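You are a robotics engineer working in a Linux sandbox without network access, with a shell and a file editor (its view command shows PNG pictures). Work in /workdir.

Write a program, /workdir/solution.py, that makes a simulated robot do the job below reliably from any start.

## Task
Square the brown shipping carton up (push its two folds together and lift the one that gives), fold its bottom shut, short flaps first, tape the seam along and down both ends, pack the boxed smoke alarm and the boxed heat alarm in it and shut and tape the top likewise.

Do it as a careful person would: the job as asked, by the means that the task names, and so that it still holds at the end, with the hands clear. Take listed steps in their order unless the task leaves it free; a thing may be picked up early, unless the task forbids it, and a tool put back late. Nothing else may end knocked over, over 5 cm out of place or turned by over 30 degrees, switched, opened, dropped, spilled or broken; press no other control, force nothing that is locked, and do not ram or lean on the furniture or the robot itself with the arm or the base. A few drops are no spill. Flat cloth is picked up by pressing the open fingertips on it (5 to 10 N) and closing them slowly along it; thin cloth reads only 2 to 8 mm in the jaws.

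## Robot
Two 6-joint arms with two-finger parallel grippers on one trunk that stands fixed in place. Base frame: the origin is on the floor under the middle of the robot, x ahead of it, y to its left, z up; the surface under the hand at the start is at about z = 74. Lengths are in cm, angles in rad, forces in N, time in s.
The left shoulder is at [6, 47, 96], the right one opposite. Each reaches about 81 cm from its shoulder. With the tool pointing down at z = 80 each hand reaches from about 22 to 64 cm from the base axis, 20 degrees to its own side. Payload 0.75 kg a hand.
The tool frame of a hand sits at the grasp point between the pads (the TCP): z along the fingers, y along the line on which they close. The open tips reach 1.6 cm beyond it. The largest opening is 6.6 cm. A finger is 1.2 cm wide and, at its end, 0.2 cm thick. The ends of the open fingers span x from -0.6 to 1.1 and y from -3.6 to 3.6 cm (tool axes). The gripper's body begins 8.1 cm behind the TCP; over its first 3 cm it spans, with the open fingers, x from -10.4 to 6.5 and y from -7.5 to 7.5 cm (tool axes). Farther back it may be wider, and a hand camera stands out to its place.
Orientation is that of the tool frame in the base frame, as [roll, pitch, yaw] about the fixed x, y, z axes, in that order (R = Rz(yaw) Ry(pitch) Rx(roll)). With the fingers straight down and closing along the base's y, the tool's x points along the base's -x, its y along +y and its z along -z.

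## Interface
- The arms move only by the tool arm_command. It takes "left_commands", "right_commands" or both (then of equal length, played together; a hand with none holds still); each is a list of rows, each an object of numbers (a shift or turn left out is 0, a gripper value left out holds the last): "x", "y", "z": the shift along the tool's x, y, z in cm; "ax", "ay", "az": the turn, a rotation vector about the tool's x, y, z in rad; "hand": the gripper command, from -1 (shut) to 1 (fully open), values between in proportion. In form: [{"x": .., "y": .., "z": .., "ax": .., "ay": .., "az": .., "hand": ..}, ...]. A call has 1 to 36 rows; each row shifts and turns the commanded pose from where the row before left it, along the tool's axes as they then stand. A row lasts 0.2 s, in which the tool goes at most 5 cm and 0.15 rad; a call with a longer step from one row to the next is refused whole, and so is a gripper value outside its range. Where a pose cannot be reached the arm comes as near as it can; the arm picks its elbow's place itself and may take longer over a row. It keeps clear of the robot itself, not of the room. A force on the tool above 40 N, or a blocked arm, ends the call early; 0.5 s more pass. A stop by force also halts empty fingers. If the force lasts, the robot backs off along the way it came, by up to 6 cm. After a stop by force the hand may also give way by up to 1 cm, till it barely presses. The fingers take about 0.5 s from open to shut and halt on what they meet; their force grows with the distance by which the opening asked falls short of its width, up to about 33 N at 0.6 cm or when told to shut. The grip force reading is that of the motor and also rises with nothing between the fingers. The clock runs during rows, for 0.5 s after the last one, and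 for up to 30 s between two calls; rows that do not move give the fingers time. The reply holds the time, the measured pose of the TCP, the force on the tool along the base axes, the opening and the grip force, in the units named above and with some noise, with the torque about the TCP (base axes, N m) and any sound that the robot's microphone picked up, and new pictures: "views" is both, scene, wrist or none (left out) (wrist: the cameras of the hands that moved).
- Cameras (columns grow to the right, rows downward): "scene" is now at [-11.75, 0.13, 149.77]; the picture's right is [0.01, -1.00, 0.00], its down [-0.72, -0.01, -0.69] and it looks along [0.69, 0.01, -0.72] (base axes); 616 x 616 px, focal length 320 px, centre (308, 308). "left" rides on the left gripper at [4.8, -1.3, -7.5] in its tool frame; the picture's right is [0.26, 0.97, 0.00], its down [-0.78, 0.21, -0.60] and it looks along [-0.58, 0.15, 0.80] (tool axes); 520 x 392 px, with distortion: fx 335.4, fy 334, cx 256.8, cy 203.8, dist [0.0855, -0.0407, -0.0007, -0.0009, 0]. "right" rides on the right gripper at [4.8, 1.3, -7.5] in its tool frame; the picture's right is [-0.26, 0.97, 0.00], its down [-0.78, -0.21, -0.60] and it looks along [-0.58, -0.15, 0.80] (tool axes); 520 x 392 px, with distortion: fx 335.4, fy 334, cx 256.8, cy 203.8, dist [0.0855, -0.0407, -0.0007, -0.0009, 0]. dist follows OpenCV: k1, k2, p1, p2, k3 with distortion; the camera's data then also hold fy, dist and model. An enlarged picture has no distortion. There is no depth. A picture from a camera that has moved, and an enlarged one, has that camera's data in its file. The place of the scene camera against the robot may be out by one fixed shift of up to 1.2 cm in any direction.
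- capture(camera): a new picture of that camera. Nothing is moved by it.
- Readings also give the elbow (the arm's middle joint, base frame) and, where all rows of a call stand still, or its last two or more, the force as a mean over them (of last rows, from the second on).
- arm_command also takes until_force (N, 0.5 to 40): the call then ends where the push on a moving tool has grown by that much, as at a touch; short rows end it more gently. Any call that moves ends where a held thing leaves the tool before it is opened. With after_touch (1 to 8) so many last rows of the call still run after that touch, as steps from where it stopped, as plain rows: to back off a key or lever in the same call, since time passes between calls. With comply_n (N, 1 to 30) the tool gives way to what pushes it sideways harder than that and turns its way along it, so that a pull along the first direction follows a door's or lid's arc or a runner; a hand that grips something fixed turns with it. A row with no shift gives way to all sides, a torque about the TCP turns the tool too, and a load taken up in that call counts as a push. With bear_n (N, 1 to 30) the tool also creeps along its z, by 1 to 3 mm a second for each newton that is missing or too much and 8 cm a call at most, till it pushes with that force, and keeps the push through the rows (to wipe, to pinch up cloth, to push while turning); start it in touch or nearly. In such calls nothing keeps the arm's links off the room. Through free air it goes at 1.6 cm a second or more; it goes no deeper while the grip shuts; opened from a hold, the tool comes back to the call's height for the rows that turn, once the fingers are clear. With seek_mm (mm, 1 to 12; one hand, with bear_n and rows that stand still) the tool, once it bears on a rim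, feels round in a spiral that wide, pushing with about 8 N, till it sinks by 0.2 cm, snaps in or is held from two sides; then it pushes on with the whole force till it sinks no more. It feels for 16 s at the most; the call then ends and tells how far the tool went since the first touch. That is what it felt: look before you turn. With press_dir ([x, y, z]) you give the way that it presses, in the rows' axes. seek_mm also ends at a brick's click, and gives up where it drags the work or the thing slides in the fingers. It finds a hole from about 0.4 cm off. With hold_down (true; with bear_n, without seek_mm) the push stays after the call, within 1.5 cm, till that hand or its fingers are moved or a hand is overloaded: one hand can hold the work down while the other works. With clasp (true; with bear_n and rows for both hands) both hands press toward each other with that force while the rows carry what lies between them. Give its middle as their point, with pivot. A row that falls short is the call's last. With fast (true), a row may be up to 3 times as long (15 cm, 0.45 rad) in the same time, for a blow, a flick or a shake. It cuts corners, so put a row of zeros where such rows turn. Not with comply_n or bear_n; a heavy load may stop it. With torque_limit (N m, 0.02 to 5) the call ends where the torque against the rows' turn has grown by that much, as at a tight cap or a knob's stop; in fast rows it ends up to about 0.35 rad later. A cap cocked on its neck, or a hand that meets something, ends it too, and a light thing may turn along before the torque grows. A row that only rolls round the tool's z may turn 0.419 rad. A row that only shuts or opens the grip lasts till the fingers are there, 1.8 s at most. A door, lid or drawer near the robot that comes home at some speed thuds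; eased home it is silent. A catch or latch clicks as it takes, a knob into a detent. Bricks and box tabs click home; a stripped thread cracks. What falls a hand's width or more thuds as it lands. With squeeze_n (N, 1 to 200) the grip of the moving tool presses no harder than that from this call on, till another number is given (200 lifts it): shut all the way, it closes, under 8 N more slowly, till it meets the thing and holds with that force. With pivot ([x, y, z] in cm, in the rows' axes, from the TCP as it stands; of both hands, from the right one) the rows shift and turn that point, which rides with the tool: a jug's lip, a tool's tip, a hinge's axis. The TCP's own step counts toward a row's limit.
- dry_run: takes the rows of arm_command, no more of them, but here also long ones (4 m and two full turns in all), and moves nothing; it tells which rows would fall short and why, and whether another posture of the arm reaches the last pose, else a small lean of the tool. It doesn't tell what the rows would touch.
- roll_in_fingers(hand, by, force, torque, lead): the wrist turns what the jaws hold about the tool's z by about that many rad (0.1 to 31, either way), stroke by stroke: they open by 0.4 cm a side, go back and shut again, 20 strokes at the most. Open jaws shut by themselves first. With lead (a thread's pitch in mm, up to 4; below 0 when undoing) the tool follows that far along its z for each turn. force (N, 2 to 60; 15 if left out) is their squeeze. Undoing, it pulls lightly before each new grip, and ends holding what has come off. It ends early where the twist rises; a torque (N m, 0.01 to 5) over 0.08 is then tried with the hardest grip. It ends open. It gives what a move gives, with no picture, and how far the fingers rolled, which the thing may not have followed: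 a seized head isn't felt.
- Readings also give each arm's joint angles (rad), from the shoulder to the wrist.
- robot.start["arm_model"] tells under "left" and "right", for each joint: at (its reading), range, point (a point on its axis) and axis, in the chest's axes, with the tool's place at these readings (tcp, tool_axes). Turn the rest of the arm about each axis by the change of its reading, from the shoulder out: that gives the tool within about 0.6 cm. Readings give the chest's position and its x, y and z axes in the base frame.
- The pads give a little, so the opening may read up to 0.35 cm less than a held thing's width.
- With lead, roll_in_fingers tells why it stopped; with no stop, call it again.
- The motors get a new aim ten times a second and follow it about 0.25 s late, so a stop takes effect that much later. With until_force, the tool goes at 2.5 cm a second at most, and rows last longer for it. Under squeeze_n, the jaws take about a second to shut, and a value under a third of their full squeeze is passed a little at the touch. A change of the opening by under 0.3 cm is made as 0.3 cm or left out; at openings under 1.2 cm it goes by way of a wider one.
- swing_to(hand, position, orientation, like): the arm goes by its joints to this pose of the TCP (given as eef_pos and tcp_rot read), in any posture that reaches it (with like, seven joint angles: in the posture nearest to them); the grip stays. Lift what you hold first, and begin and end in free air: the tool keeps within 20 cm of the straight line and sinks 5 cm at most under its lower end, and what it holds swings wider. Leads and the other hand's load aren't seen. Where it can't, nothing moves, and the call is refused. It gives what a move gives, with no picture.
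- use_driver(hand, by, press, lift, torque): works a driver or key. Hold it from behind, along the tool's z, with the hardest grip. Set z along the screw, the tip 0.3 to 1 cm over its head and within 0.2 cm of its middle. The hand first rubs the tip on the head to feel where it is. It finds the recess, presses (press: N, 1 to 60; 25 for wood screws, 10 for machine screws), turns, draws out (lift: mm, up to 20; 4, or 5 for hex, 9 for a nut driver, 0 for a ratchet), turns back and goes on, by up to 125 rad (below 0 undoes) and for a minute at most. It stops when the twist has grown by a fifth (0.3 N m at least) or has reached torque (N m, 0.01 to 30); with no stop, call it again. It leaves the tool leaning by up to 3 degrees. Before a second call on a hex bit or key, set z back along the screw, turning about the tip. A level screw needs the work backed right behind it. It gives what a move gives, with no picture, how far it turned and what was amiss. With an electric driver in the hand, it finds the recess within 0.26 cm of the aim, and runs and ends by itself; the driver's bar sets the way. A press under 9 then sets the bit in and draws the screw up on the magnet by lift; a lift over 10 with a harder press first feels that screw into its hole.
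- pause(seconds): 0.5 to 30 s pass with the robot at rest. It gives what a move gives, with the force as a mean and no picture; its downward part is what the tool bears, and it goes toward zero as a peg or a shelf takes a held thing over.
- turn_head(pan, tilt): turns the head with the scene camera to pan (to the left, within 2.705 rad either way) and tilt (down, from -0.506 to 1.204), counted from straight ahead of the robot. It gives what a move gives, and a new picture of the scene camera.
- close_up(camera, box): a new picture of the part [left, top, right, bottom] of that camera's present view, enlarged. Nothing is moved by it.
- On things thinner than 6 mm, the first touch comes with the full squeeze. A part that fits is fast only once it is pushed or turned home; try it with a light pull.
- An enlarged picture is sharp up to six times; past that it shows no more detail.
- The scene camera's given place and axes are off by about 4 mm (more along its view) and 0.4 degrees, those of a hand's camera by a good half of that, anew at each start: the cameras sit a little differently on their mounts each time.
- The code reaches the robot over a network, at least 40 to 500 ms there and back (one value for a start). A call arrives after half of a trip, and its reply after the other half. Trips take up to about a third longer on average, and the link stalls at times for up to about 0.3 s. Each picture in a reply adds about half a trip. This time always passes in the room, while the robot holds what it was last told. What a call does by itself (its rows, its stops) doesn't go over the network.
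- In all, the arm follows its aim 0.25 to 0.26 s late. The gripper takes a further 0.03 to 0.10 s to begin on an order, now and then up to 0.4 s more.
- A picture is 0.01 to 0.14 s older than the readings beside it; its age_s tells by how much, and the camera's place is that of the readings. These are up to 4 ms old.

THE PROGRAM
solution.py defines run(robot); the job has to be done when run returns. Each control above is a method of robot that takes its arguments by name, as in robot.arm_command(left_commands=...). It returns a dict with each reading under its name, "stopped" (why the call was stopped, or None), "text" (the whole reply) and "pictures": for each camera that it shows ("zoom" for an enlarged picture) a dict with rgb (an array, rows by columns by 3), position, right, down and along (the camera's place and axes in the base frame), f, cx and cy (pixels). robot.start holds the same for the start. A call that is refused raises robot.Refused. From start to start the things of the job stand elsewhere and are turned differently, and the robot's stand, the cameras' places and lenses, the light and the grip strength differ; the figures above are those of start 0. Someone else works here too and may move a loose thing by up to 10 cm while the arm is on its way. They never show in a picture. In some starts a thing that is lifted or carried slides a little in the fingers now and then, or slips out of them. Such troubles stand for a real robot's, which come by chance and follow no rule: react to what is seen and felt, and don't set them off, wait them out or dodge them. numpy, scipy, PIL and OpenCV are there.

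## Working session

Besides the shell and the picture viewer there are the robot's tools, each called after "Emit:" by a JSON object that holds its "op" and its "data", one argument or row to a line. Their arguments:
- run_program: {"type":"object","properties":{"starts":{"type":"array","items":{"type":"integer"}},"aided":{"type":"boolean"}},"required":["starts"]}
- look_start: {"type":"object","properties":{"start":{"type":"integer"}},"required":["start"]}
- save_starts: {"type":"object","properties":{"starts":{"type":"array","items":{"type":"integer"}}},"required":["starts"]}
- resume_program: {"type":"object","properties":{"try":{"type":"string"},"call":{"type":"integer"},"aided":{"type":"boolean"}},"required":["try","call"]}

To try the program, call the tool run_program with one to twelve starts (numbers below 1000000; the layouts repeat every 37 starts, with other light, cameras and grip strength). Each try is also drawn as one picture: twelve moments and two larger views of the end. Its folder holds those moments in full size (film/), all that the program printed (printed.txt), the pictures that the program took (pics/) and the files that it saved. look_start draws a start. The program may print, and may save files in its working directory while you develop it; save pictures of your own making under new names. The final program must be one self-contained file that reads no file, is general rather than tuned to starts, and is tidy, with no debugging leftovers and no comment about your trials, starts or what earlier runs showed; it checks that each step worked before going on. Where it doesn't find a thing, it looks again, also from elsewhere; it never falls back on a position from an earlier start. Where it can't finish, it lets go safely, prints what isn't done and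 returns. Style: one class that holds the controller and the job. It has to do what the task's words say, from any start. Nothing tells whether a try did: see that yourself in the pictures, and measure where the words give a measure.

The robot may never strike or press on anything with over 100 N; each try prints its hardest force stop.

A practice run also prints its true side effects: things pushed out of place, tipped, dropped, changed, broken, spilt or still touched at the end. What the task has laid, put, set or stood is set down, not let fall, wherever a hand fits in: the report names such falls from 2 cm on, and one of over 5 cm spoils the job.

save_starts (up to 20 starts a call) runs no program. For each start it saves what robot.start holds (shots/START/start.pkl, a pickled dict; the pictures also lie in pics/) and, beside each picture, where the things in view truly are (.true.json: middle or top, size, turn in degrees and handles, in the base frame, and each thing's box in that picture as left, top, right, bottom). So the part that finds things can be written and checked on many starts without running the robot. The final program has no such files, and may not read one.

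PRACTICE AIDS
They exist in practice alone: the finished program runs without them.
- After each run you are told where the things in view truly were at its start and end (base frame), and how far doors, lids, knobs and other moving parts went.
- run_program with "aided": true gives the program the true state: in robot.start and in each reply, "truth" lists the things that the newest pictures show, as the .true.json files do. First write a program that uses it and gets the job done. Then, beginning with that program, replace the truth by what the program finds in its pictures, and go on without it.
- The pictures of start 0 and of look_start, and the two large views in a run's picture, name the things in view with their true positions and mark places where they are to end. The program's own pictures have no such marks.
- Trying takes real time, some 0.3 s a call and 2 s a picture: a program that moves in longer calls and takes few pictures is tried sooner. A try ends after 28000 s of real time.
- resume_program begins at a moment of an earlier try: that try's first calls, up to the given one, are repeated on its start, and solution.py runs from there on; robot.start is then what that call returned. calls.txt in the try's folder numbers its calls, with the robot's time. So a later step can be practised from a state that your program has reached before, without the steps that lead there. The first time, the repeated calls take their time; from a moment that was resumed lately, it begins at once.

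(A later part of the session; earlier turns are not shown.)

```bash
cd /workdir && wc -l src/*.py && ls runs/123_start55 && cat runs/123_start55/printed.txt | head -40
```

```text
  215 src/a_head.py
   37 src/b_things.py
  202 src/b_vision.py
  291 src/c_motion.py
  154 src/d_see.py
  798 src/e_job.py
  122 src/z_dev.py
 1819 total
calls.txt
cp_000_0_getting_ready.b64
cp_027_1_setting_the_boxes_aside.b64
cp_076_2_squaring_the_carton_up.b64
film
film.png
g006_tip.json
g006_tip.png
g008_tip.json
g008_tip.png
g010_tip.json
g010_tip.png
g012_tip.json
g012_tip.png
g014_tip.json
g014_tip.png
g016_tip.json
g016_tip.png
g018_tip.json
g018_tip.png
g020_tip.json
g020_tip.png
g022_tip.json
g022_tip.png
g024_tip.json
g024_tip.png
g027_tape_gun.json
g027_tape_gun.png
g029_smoke_alarm.json
g029_smoke_alarm.png
g031_heat_alarm.json
g031_heat_alarm.png
g051_smoke_alarm.json
g051_smoke_alarm.png
g053_heat_alarm.json
g053_heat_alarm.png
g074_smoke_alarm.json
g074_smoke_alarm.png
g076_heat_alarm.json
g076_heat_alarm.png
g078_tape_gun.json
g078_tape_gun.png
g080_carton.json
g080_carton.png
g086_still.json
g086_still.png
g098_carton.json
g098_carton.png
g104_still.json
g104_still.png
g119_carton.json
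g119_carton.png
g134_carton.json
g134_carton.png
g136_carton.json
g136_carton.png
g137_retry.json
g137_retry.png
g146_retry.json
g146_retry.png
g155_retry.json
g155_retry.png
g164_retry.json
g164_retry.png
g173_retry.json
g173_retry.png
g182_retry.json
g182_retry.png
g191_retry.json
g191_retry.png
g200_failed.json
g200_failed.png
log.txt
pics
printed.txt
solution.py
137 retry square_up the carton did not stay square  |  [ 31.3 -30.7  84.4] [ 29.8 -34.  100.7] wall 74 B -0 -0 0 0 T 0 -0 1 0
146 retry square_up the tape gun was not found  |  [ 31.7 -32.2  83.8] [ 30.3 -34.5 100.3] wall 75 B -0 -0 0 0 T 0 -0 1 0
155 retry square_up the tape gun was not found  |  [ 31.9 -33.2  83.5] [ 30.6 -34.8 100. ] wall 75 B 0 -0 0 0 T -0 -0 1 0
164 retry square_up the tape gun was not found  |  [ 32. -34.  83.] [ 30.9 -35.1  99.8] wall 73 B 1 -0 0 0 T -0 -0 1 0
173 retry square_up the tape gun was not found  |  [ 32.  -34.8  82.5] [ 31.1 -35.5  99.5] wall 70 B 1 -0 0 0 T -0 -0 1 0
182 retry square_up the tape gun was not found  |  [ 32.  -35.5  82. ] [ 31.3 -35.9  99.3] wall 68 B 0 -0 0 0 T -0 -0 1 0
191 retry square_up the tape gun was not found  |  [ 32.2 -35.9  81.8] [ 31.4 -36.1  99.2] wall 66 B 0 -0 0 0 T -0 -0 1 0
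FAILED Trouble('the tape gun was not found') ['<lambda>:1675', 'persist:745', 'square_up:1200', 'lay_out:1095', 'find_gun:885', 'find:849']
200 failed  |  [ 32.3 -36.1  81.7] [ 31.5 -36.2  99.1] wall 66 B 0 -0 0 0 T -0 -0 1 0
```

```bash
cd /workdir && cat src/e_job.py
```

```text
    # ------------------------------------------------------------------------ the boxes

    @staticmethod
    def on_box(place, grasp, height=0.0, jaw=0.0, weight=BOX_WEIGHT):
        """The aim for a grasp, which is given in the box's frame, with the box that high over the place."""
        return Aim(place.at(*grasp.pos) + height * UP, place.rot @ grasp.rot, jaw, np.r_[weight * UP, 0, 0, 0])

    def other_boxes(self, name):
        return [self.seen[other][1] for other in self.unpacked if other != name]

    def plan_parking(self, box, others, slot):
        """The hand, the grasp and the place in the slot with which a box is moved most easily."""
        outline, best = hand_outline(OPEN), None
        for hand, yaw, lean, tilt in product(SIDE, (0, 180), range(-50, 51, 10), (0, -8, 8)):
            grasp = Aim(vec(0, 0, BOX[2] - 1.8), rz(yaw) @ rx(tilt) @ ry(lean) @ DOWN)
            aim = self.on_box(box, grasp)
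            taking = joint_margin(hand, [aim, aim.shifted(12 * UP)])
            if taking < 0.1:
                continue
            points = aim.pos + outline @ aim.rot.T
            room = min([clearance(points, other, BOX) for other in others] + [points[:, 2].min() - TABLE])
            beyond = points[points[:, 2] < TABLE + 28, 0].max() - max(box.origin[0] + 4, 54)
            for place in (Place(slot, 90), Place(slot, -90)):
                margin = min(taking, joint_margin(hand, [self.on_box(place, grasp, h) for h in (0, 7)]))
                cost = (abs(lean) + 4 * abs(tilt) + 4 * max(beyond, 0) + 40 * max(1.5 - room, 0)
                        + 100 * max(0.4 - margin, 0))
                if margin > 0.1 and (best is None or cost < best[0]):
                    best = cost, hand, grasp, place
        if best is None:
            raise Trouble("a box is out of reach")
        return best[1:]

    def take_box(self, name, box, hand, grasp):
        """Takes a box, aiming by the hand's own camera at the last; gives the place that it had."""
        self.astray.add(name)
        self.travel(**{hand: self.on_box(box, grasp, 9, OPEN, 0)})
        self.move(**{hand: self.on_box(box, grasp, 6, OPEN, 0)})
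        self.settle(hand)
        place, share = self.look_from(hand).fit(self.seen[name][0], box)
        self.note("q wrist", box.local(place.origin), place.yaw - box.yaw, share)
        if share < 0.4 or place.distance(box) > 3 or abs(place.yaw - box.yaw) > 15:
            raise Trouble(f"the {name} has been moved")
        self.move(1.0, **{hand: self.on_box(place, grasp, 4.5, OPEN, 0)})
        self.settle(hand)
        self.move(1.0, **{hand: self.on_box(place, grasp, 0, OPEN, 0)})
        self.check_arrival(hand)
        self.grip(hand, BOX[1] - 0.2, lambda: self.carry_box(hand, grasp, place, 14))
        return place

    def carry_box(self, hand, grasp, place, height):
        self.travel(**{hand: self.on_box(place, grasp, height)})
        self.set_down(hand, grasp, place)

    def set_down(self, hand, grasp, place):
        self.move(1.0, **{hand: self.on_box(place, grasp, 1.0)})
        self.settle(hand)
        self.move(0.5, **{hand: self.on_box(place, grasp, -0.3, weight=0)})
        self.release(hand)
        self.move(2.0, **{hand: self.on_box(place, grasp, 7, OPEN, 0)})

    @staticmethod
    def at_side(hand, box, posture, spot, gap=0.0, push=0.0):
        """The back of a shut finger on a side of a fallen box; the spot is y and z in the box's frame."""
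        end = SIDE[hand] * np.sign(sin(box.yaw))
        return Aim.touching(box.at(end * (BOX[0] / 2 + gap), *spot), rz(wrap(box.yaw - 90, 180)) @ leaning(hand, 36, *posture),
                            TIP, 0, push * (0.1 * UP - end * box.rot[:, 0]))

    def plan_tipping(self, box, others):
        """How much room the hands have to raise the box's end that is toward y, and their best postures."""
        def room(hand, posture):
            aims = [self.at_side(hand, box, posture, spot, gap) for spot in (*TIPPING, (0, 24)) for gap in (0, 5)]
            points = np.vstack([aim.pos + hand_outline(0) @ aim.rot.T for aim in aims])
            gaps = [clearance(points, other, BOX) for other in others] + [clearance(points, *DECK_BLOCK) - 0.5]
            return min(joint_margin(hand, aims), min(gaps) / 4)

        postures = {hand: max(product((-115, 115), range(-20, 21, 10)), key=partial(room, hand)) for hand in SIDE}
        return min(room(hand, posture) for hand, posture in postures.items()), postures

    def tip_up(self, name, box):
        """Lifts a fallen box by one end, at best its top, so that it swings upright; slides it if it lies awkwardly."""
        for quarter in (0, 90, -90, 180):
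            frame = Place(box.origin, box.yaw + quarter)
            room, postures = self.plan_tipping(frame, self.other_boxes(name))
            self.note("q tipping", quarter, room, postures, loud=True)
            if room > 0.12 and abs(sin(frame.yaw)) > 0.6:
                self.bands[name] = 0 if quarter else BAND
                return self.clasp(name, lambda *args: {hand: self.at_side(hand, frame, postures[hand], *args)
                                                       for hand in SIDE}, TIPPING, 12)
        x, y, z = box.origin
        goal = Place(vec(4, np.copysign(12, y), z) if z > DECK - 1 else vec(38, min(y, 10), z), 90 * round(box.yaw / 90))
        hand = "left" if y > 0 else "right"
        rot = box.toward(goal, 0.5).rot.T @ leaning(hand, 25, 0, -10)
        self.drag(name, box, goal, {hand: ((0, 0, BOX[1]), rot)}, 2.5)

    def park(self, name):
        """Stands a box that has been found in the slot on the deck that is farther from the other box."""
        box, others = self.seen[name][1], self.other_boxes(name)
        slot = max(SLOTS, key=lambda slot: sum(np.linalg.norm(slot - other.origin) for other in others))
        hand, grasp, place = self.plan_parking(box, others, slot)
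        box = self.take_box(name, box, hand, grasp)
        self.move(2.0, **{hand: self.on_box(box, grasp, DECK + 3 - box.origin[2])})
        self.carry_box(hand, grasp, place, 3)
        self.go_home(hand)
        self.astray.remove(name)

    def park_boxes(self):
        """Sees to it that the boxes that are not yet packed stand in the slots, out of the way of the carton."""
        def is_parked(box):
            return abs(sin(box.yaw)) > 0.95 and min(np.linalg.norm(box.origin - slot) for slot in SLOTS) < 3

        def turn_of(name):
            x, _, z = boxes[name].origin
            return z < DECK - 1, name in fallen, x

        for _ in range(9):
            fallen = {name: box for name in self.unpacked if (box := self.find_fallen(name))}
            boxes = {name: fallen.get(name) or self.find_box(name) for name in self.unpacked}
            waiting = [name for name, box in boxes.items() if name in fallen or not is_parked(box)]
            if not waiting:
                return
            name = min(waiting, key=turn_of)
            if name in fallen:
                self.tip_up(name, boxes[name])
            else:
                self.park(name)
        raise Trouble("the boxes could not be set aside")

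    def is_packed(self, name):
        """Whether the colour of a box's top shows inside the open carton."""
        self.centre("top")
        tops = self.carton.level(TABLE + 2 * BOARD + BOX[2])
        view = self.look(tops.origin, 18)
        spots = tops.origin + cuboid(range(-8, 9), range(-11, 12), [0]) @ tops.rot.T
        self.note("packed", name, np.sum(view.sample(view.evidence[BOXES[name]], spots) > 0.5))
        return np.sum(view.sample(view.evidence[BOXES[name]], spots) > 0.5) > 8

    def measure_box(self, name, grasp):
        """How a box sits in the right hand, which took it with that grasp."""
        view = self.look(self.aim["right"].pos - 3 * UP, 13)
        held, share = view.fit_grasp(self.seen[name][0], self.measured("right"), grasp)
        self.note("box held", held.pos - grasp.pos, np.degrees(rotvec(held.rot @ grasp.rot.T)), share)
        if share < 0.2 or held.steps_to(grasp, 1.8, 0.15) > 1:
            raise Trouble(f"the {name} has slid in the fingers")
        return held

    def pack_box(self, name, along, grasp):
        """Stands a box in the carton, that far along the seam from its middle."""
        if self.is_packed(name):
            return
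        self.park_boxes()
        box = self.seen[name][1]
        box = Place(box.origin, wrap(box.yaw - 90, 180) + 90)
        entry, place = (Place(self.carton.at(0, y, 0), self.carton.yaw + 90).level(TABLE + 2 * BOARD)
                        for y in (min(0.7 * along, 0), along))
        box = self.take_box(name, box, "right", grasp)
        self.move(2.0, right=self.on_box(box, grasp, 14))
        self.travel(right=self.on_box(entry, grasp, 22.7))
        grasp = self.measure_box(name, grasp)
        self.confirm("carton")
        self.move(1.5, right=[self.on_box(entry, grasp, 14), self.on_box(place, grasp, 12)])
        self.settle("right")
        self.note("over", self.tool_point("right", np.zeros(3)))
        self.set_down("right", grasp, place)
        self.move(right=self.on_box(entry, grasp, 18, OPEN, 0))
        self.go_home("right")
        if not self.is_packed(name):
            raise Trouble(f"the {name} is not in the carton")

    def pack(self):
        self.persist(self.spread_long_flaps)
        self.persist(self.park_boxes)
        for along, offset, lean in ((5.7, 0, 20), (-5.7, 1.7, 0)):
            name = max(self.unpacked, key=lambda name: self.seen[name][1].origin[0])
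            self.persist(self.pack_box, name, along, Aim(vec(offset, 0, BOX[2] - 1.5), rz(-90) @ leaning("right", lean)))
            self.unpacked.remove(name)
            self.astray.discard(name)

    # ------------------------------------------------------------------------ squaring up

    def drag_flat(self, flat, angle, goal):
        """Slides the flat carton with both hands, which turns it too, or else with the one that reaches it."""
        def reaches(hand, spot, rot):
            aim = Aim.touching(flat.at(*spot), flat.rot @ rot, LOWER_CORNER)
            return joint_margin(hand, [aim, aim.shifted(14 * UP)]) > 0.1

        contacts = {hand: ((-2, 11 * side - 1, 1.3), leaning(hand, 30)) for hand, side in SIDE.items()}
        if not all(reaches(hand, *contacts[hand]) for hand in SIDE):
            contacts = {hand: ((-2, -1, 1.3), rot) for hand, (spot, rot) in contacts.items() if reaches(hand, spot, rot)}
        if not contacts:
            raise Trouble("the flat carton is out of reach")
        self.drag("carton", flat, goal, contacts, 2.5 + WIDTH * sin(angle))

    def lay_out(self):
        """Brings the carton, unless it is well open, to where both hands get at its folds."""
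        goal = Place(vec(38, max(-12, self.find_gun().origin[1] + 37.5), TABLE), 0)
        for _ in range(7):
            tube, angle = self.find_tube()
            if angle > 35 or tube.distance(goal) < 2 + angle / 4 and abs(tube.yaw) < 5 + angle / 4:
                return tube, angle
            self.drag_flat(tube, angle, goal)
        raise Trouble("the flat carton could not be laid out")

    @staticmethod
    def at_fold(hand, fold, across, height, force=(0, 0, 0), lean=27):
        """Shut fingertips that far from the left fold and over the table."""
        return Aim.touching(fold.at(0, -across, height), fold.rot @ leaning(hand, lean), UPPER_CORNER, 0,
                            fold.rot @ vec(*force))

    def flank(self, tube):
        """Stands the fingertips on the table beside both folds; gives the place of the left ones."""
        def both(height):
            return {"left": self.at_fold("left", fold, -0.8, height), "right": self.at_fold("right", fold, FLAT + 2, height)}

        fold = Place(tube.at(0, FLAT / 2, 0), tube.yaw)
        self.travel(**both(16))
        self.move(2.0, **both(1.3))
        self.settle(*SIDE)
        self.confirm("carton")
        self.touch_down(*SIDE)
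        return Place(fold.at(0, fold.local(self.tool_point("left", UPPER_CORNER))[1], 0), fold.yaw)

    def break_open(self, fold, rise):
        """Pushes the folds together and lifts the right one; the tip meets it `rise` over the table."""
        def both(press, right):
            return {"left": self.at_fold("left", fold, 0, stop, press), "right": self.at_fold("right", fold, *right)}

        def tip(hand):
            return fold.local(self.tool_point(hand, UPPER_CORNER))[2]

        def swung(angle, radius, push=0):
            return both((0, -push / 2, -5), (LENGTH + radius * cos(angle), level + BOARD + radius * sin(angle),
                                             (0, push, 0), min(45, 20 + 0.7 * angle)))

        stop, level = tip("left"), tip("right") - 1.2 * sin(27)
        height = level + rise
        for _ in range(4):
            self.move(0.6, right=[self.at_fold("right", fold, FLAT + gap, height) for gap in (3.2, 1.4)])
            error = tip("right") - level - rise
            self.note("q approach", error)
            if abs(error) < 0.08:
                break
            height -= 0.8 * error
        self.move(0.6, right=self.at_fold("right", fold, FLAT, height, (0, 2, 0)))
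        self.move(**both((0, -10, -6), (FLAT - 0.5, height, (0, 18, 0))))
        self.note("q pushed", stop, level, tip("left"), tip("right"))
        self.move(0.4, right=self.at_fold("right", fold, FLAT - 0.6, level + 3.2, (0, 18, 0)))
        self.move_both([swung(20, 17, 8), swung(35, 16.5), swung(50, 16.3), swung(60, 16.3)], 1.0)
        self.note("swung", fold.local(self.tool_point("right", UPPER_CORNER)))
        self.move(1.5, right=[self.at_fold("right", fold, LENGTH + r * cos(a), r * sin(a), lean=45)
                              for a, r in ((48, 17.5), (35, 17.5), (22, 17.8), (14, 19), (18, 22))])

    @staticmethod
    def astride(fold, angle, jaw=2.6, back=0.0, push=0.0, press=0.0):
        """The right jaws astride the corner that was the right fold, with the walls at that angle."""
        lean = min(45, 90 - angle / 2)
        outward = vec(sin(angle), -cos(angle))
        along, closing = vec(-sin(lean), -cos(lean)), vec(-cos(lean), sin(lean))
        corner = vec(LENGTH, BOARD) + WIDTH * vec(cos(angle), sin(angle))
        face = corner + BOARD * outward
        if lean < 90 - angle:
            normal, offset = closing, closing @ face + jaw / 2
        else:
            normal, offset = outward, outward @ (face + closing * jaw / 2)
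        tips = np.linalg.solve([vec(0, 1), normal], [corner[1] + BOARD - closing[1] * jaw / 2, offset])
        across, height = tips - back * along
        return Aim.touching(fold.at(0, -across, height), fold.rot @ rx(lean) @ DOWN, TIP, jaw,
                            fold.rot @ vec(0, push, -press))

    def bend_square(self, fold, angle):
        """Swings the walls well past upright, so that they spring back to it.

        Up to upright the left hand keeps the carton from sliding, then the right one by pressing on it.
< truncated lines 274-490 >
...in (3.4, 2.4, 1.3)]})
        self.note("long shut", carton.local(self.tool_point(hand, TIP)))
        if self.miss(hand)[2] > 1.2:
            raise Trouble("a long flap did not go down")

    def fold_shut(self, end):
        """Leaves the long flaps ajar, as they spring back, with the short ones under them."""
        self.centre(end)
        self.fold_long_flap("left", self.fold_short_flaps(102 if end == "bottom" else 97))
        self.fold_long_flap("right")
        self.lift(12, *SIDE)
        self.go_home(*SIDE)
        bend = self.find_carton(end)
        self.note("folded", bend)
        if bend < 30:
            raise Trouble("the flaps did not stay folded")

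    # ------------------------------------------------------------------------ taping

    @staticmethod
    def gun_aim(place, height=0.0, jaw=0.0, weight=GUN_WEIGHT):
        """The right hand on the handle of the gun, which is that high over the place."""
        return Aim.touching(place.at(*GUN_MIDDLE) + height * UP, place.rot @ GUN_GRASP.rot,
                            (GUN_MIDDLE - GUN_GRASP.pos) @ GUN_GRASP.rot, jaw, weight * UP)

    def within_reach(self, gun):
        """The gun turned about its handle by as little as keeps the forearm's joint off its limit."""
        handle = gun.at(*GUN_GRASP.pos)
        for twist in (0, 6, 12, 18, -6, -12, -18):
            place = Place(handle + rz(twist) @ (gun.origin - handle), gun.yaw + twist)
            if joint_margin("right", [self.gun_aim(place, height) for height in (0, 7, 30)]) > 0.12:
                return place
        return None

    @staticmethod
    def on_butt(place, side, yaw, angle, pitch, height=0.0, jaw=0.0):
        """The right hand on the end of the handle, which is raised about the gun's tip by that angle."""
        spot = place.at(GUN_TIP - GUN_SPAN * cos(angle), side * GUN_GRASP.pos[1],
                        GUN_MIDDLE[2] * cos(angle) + GUN_SPAN * sin(angle) + height)
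        return Aim(spot, place.rot @ ry(pitch) @ rz(yaw) @ DOWN, jaw, np.r_[GUN_WEIGHT * sin(angle) * UP, 0, 0, 0])

    def relay_gun(self, gun, side):
        """Lifts the gun so that it hangs, turns it, and lays it down in its place; side is -1 if it is upside down."""
        def taking(yaw, pitch, twist):
            return partial(self.on_butt, gun, side, yaw + twist, pitch=pitch)

        def laying(yaw, twist, angle, height=0.0, jaw=0.0):
            home = Place(self.gun_home.origin, self.gun_home.yaw + twist)
            return self.on_butt(home, 1, yaw + 90 - 90 * side, angle, np.interp(angle, [0, 90], [15, -30]), height, jaw)

        def lay_down():
            self.travel(right=laying(yaw, home_twist, 90, 7))
            self.move(1.0, right=laying(yaw, home_twist, 90, 1.5))
            self.touch_down("right")
            self.move(1.5, right=[laying(yaw, home_twist, angle) for angle in range(85, -1, -5)])
            self.release("right", 5.5)
            self.move(2.0, right=laying(yaw, home_twist, 0, 20, 5.5))
            self.go_home("right")

        def ease(option):
            yaw, pitch, twist, home_twist = option
            margins = (joint_margin("right", [taking(yaw, pitch, twist)(0, height=height) for height in (0, 18, 36)]),
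                       joint_margin("right", [laying(yaw, home_twist, angle) for angle in (0, 30, 60, 90)]))
            return min(*margins, 0.3) - (abs(pitch) / 3 + abs(twist) + abs(home_twist)) / 200

        yaw, pitch, twist, home_twist = max(product((0, 180), (0, -20, 20), (0, -12, 12), (0, -15, 15)), key=ease)
        self.note("relay", yaw, pitch, twist, home_twist, ease((yaw, pitch, twist, home_twist)), loud=True)
        at = taking(yaw, pitch, twist)
        self.astray.add("tape gun")
        self.travel(right=at(0, height=20, jaw=5.5))
        self.move(right=at(0, height=7, jaw=5.5))
        self.settle("right")
        self.confirm("tape gun")
        self.move(1.0, right=at(0, jaw=5.5))
        self.settle("right")
        self.grip("right", HANDLE, lay_down)
        self.move(1.5, right=at(0, height=34))
        self.note("hanging")
        lay_down()

    def ready_gun(self):
        """Sees to it that the gun lies the right way up and can be taken; gives its place."""
        for _ in range(3):
            flipped = self.find_fallen("tape gun")
            gun = flipped or self.find_gun()
            if not flipped and self.within_reach(gun):
                return gun
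            self.relay_gun(gun, -1 if flipped else 1)
        raise Trouble("the tape gun lies so that it cannot be taken")

    def take_gun(self, gun):
        place = self.within_reach(gun)
        self.astray.add("tape gun")
        hover, grasp = (self.gun_aim(place, height, 5.5, 0) for height in (7, 0))
        self.travel(right=hover.shifted(14 * UP))
        self.move(right=hover)
        self.settle("right")
        self.confirm("tape gun")
        self.move(1.0, right=grasp)
        self.settle("right")
        self.grip("right", HANDLE, self.return_gun)
        self.gun_grasp = GUN_GRASP
        self.move(1.0, right=self.gun_aim(place, 6))
        self.move(right=self.gun_aim(place, 30))

    def return_gun(self):
        place = self.within_reach(self.gun_home)
        self.travel(right=self.gun_aim(place, 30))
        self.move(right=self.gun_aim(place, 3))
        self.settle("right")
        self.move(0.5, right=self.gun_aim(place, 0.6 + self.gun_grasp.pos[2] - GUN_GRASP.pos[2]))
        self.touch_down("right")
        self.release("right", 5.5)
        self.move(2.0, right=self.aim["right"].shifted(20 * UP))
        self.go_home("right")
        self.astray.remove("tape gun")

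    @property
    def roller(self):
        return (GUN_ROLLER - self.gun_grasp.pos) @ self.gun_grasp.rot

    def rolling(self, along, height, tilt, force=(0, 0), frame=None):
        """The gun upright, tilted forward by `tilt`, its roller at that point of the seam's plane."""
        frame = frame or self.carton
        gun = frame.rot @ rx(-tilt) @ -np.eye(3)[::-1]
        push = frame.rot @ vec(0, *force)
        give = GUN_GIVE * (push @ gun[:, 1]) * gun[:, 1]
        aim = Aim.touching(frame.at(0, along, height) + give, gun @ self.gun_grasp.rot, self.roller, 0, push)
        weight = np.r_[GUN_WEIGHT * UP, np.cross(gun @ (GUN_MIDDLE - self.gun_grasp.pos), GUN_WEIGHT * UP) / 100]
        return aim._replace(wrench=aim.wrench + weight)

    def measure_gun(self):
        """Holds the gun upright and edge on to the camera, and sees how it sits in the fingers."""
        self.gun_grasp = GUN_GRASP._replace(rot=ry(-GUN_SAG) @ GUN_GRASP.rot)
        self.travel(right=self.rolling(0, 0, 0, frame=Place(vec(38, -40, TABLE + 14), 51)))
        view = self.look(self.aim["right"].pos - 4 * UP, 21)
        self.gun_grasp, share = view.fit_grasp(gun_shape, self.measured("right"), self.gun_grasp)
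        self.note("gun held", self.gun_grasp.pos, np.degrees(rotvec(self.gun_grasp.rot @ GUN_GRASP.rot.T)), share)
        sag = np.degrees(np.linalg.norm(rotvec(self.gun_grasp.rot @ GUN_GRASP.rot.T)))
        if share < 0.25 or sag > 13 or np.linalg.norm(self.gun_grasp.pos - GUN_GRASP.pos) > 1.6:
            raise Trouble("the tape gun has slid in the fingers")

    def roll(self, *legs, speed=0.8, limit=2.8):
        """Rolls through the legs; gives how far the roller ends from the last one (along, height)."""
        self.move(speed, right=[self.rolling(*leg) for leg in legs])
        aim = self.aim["right"]
        miss = (self.tool_point("right", self.roller) - aim.pos - aim.rot @ self.roller) @ self.carton.rot
        self.note("roll", np.round(legs[-1][:3], 1), miss)
        if np.linalg.norm(miss) > limit:
            raise Trouble("the roller left its track")
        return miss[1:]

    def hold_from_side(self):
        def aim(x, y, z, push=0):
            return Aim.touching(self.carton.at(x, y, z), self.carton.rot @ rz(120) @ leaning("right", 40),
                                LOWER_CORNER, 0, -push * UP)

        self.lift(3, "left")
        self.move(left=self.aim["left"].shifted(self.carton.rot @ vec(0, 8, 6)))
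        self.travel(left=aim(7, 9, 9))
        self.move(1.5, left=[aim(6, 4, 3), aim(6, 4, 0.6), aim(6, 4, 0.6, 12)])

    def roll_up(self):
        """Sticks the tape low on the first end wall and rolls up over its edge; gives the roller's place there."""
        wall, press = -END - ROLLER, (8, 0)
        start = self.rolling(wall - 3, 3, 0)
        self.travel(right=start.shifted(vec(-3, -10, 0)))
        self.move(2.0, right=[start, self.rolling(wall - 2, TAIL, -5)])
        self.settle("right", limit=4)
        self.heard.clear()
        wall += self.roll((wall, TAIL, -5), (wall, TAIL, -5, press))[0]
        wall += self.roll((wall, TAIL, -5, press), (wall, -1.5, -5, press))[0]
        for height in np.arange(0, 3.7, 0.4):
            if self.roll((wall, height, -5, press), limit=7)[0] > 2:
                break
        if self.heard[-2:] != ["rip", "rip"]:
            raise Trouble("the tape did not stick to the first end wall")
        self.heard.clear()
        top = ROLLER + 1.5 * BOARD
        top += self.roll((wall + 3.2, height, -5), (wall + 3.2, top, -5, (0, -8)))[1]
        return wall + END + ROLLER, top

    def roll_over(self, edge, top):
        """Rolls on until the roller has dropped over the far edge; gives the aims for the wall and for the top.

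        An arm that sticks drops less than usual, and has to be aimed the lower from there on.
        """
        levels = [0.0]
        for beyond in (-1.5, *np.arange(-0.7, 3, 0.5)):
            ahead, above = self.roll((edge + beyond, top, np.interp(beyond, [-1.5, -0.7], [50, 56]), (0, -8)), limit=4.5)
            if above < -1.1 or levels[-1] - 0.2 < above < max(levels) - 0.7:
                self.note("far edge")
                return edge + beyond + ahead - 0.75, top - 0.8 * (above + 1.5)
            levels.append(above)
        raise Trouble("the roller did not get to the end of the seam")

    def roll_down(self, wall, top):
        """Rolls down the far wall, and tilts the gun back until its blade cuts."""
        press, low = (-8, 0), top - ROLLER - 1.5 * BOARD + TAIL
        wall += self.roll((wall, top - 1.6, 62, (-4, -3)), (wall, top - 2.5, 65, press))[0]
        if "snap" in self.heard:
            raise Trouble("the tape broke")
        self.heard.clear()
        miss = self.roll((wall, low, 65, press))
        if "rip" not in self.heard:
            raise Trouble("the tape did not stick to the far end wall")
        wall, low = vec(wall, low) + miss * vec(1, -1)
        self.heard.clear()
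        for tilt in (56, *range(48, 20, -4)):
            self.roll((wall, low, tilt, (-5, 0)), limit=4)
            if "snap" in self.heard:
                break
        self.roll((wall + 1, low, tilt), (wall + 3, low, tilt), (wall + 3, 6, 30), speed=1.5)

    def lay_tape(self):
        self.measure_gun()
        middle, top = self.roll_up()
        top += self.roll((middle - 3, top, -5, (1, -8)))[1]
        self.note("on top")
        self.hold_from_side()
        top += self.roll((middle + 5, top, 17, (1, -8)), (middle + 9, top, 35, (1, -8)))[1]
        self.roll_down(*self.roll_over(middle + END, top))

    def hold_shut(self):
        """Presses both long flaps down with the open left fingertips, near the end of the seam."""
        def aim(height, push=0.0):
            return Aim.touching(self.carton.at(0, 7.5, 0.6 + height), self.carton.rot @ leaning("left", 35),
                                LOWER_CORNER, OPEN, -push * UP)

        self.travel(left=aim(12))
        self.move(left=aim(7.5))
        self.confirm("carton")
        self.move(1.2, left=[aim(5), aim(2.5, 5), aim(0, 9), aim(0, 12)])
        self.note("held shut", self.carton.local(self.tool_point("left", LOWER_CORNER)))

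    def tape(self, end):
        if end not in self.taped:
            self.slide(TAPING, end)
            self.hold_shut()
            gun = self.ready_gun()
            self.find_carton(end)
            self.take_gun(gun)
            self.lay_tape()
            self.taped.add(end)
            self.lift(5, "left")
            self.go_home("left")
            self.move(right=self.rolling(0, 8, 30))
            self.return_gun()
        if not self.shows_tape(end):
            self.taped.remove(end)
            raise Trouble("the tape has a gap")
        self.tidy_gun()

    def tidy_gun(self):
        """Makes sure that the gun lies as it did at first."""
        for tries_left in (2, 1, 0):
            gun = self.ready_gun()
            if gun.distance(self.gun_home) < 3.5 and abs(wrap(gun.yaw - self.gun_home.yaw)) < 22:
                return
            if tries_left:
                self.take_gun(gun)
                self.return_gun()
        raise Trouble("the tape gun is not back in its place")

    def shows_tape(self, end):
        """Whether tape shows all along the seam and down the end wall that faces the camera."""
        self.find_carton(end)
        view = self.look(self.carton.origin, 18)
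        strip = [(y, 1.5 * BOARD) for y in range(-11, 12)] + [(END, z) for z in (-1.5, -3, -4.5)]
        seen = [view.sample(view.evidence["tape"], np.array([self.carton.at(x, y, z) for x in (-1, 0, 1)])).mean()
                for y, z in strip]
        self.note("taped", np.round(seen, 1).min())
        return min(seen) > 0

    # ------------------------------------------------------------------------ the job

    def get_ready(self):
        for hand in SIDE:
            self.swing(hand, self.reading(hand).shifted(UP))
        self.go_home(*SIDE)
        self.calibrate()
        self.gun_home = self.find_gun()

    def steps(self):
        return [("getting ready", self.get_ready),
                ("setting the boxes aside", lambda: self.persist(self.park_boxes, tries=6)),
                ("squaring the carton up", lambda: self.persist(self.square_up, tries=8)),
                ("standing the carton bottom up", lambda: self.persist(self.stand_up)),
                ("folding the bottom shut", lambda: self.persist(self.fold_shut, "bottom")),
                ("taping the bottom", lambda: self.persist(self.tape, "bottom", tries=5)),
                ("turning the carton over", lambda: self.persist(self.turn_over)),
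                ("packing the alarms", self.pack),
                ("folding the top shut", lambda: self.persist(self.fold_shut, "top")),
                ("taping the top", lambda: self.persist(self.tape, "top", tries=5))]

    def run(self):
        steps = self.steps()
        for index, (_, step) in enumerate(steps):
            try:
                step()
            except (Trouble, self.robot.Refused) as trouble:
                print(f"Not done, because {trouble}: " + ", ".join(name for name, _ in steps[index:]) + ".")
                with suppress(Trouble, self.robot.Refused):
                    self.clear_hands()
                return


def run(robot):
    CartonPacker(robot).run()
```

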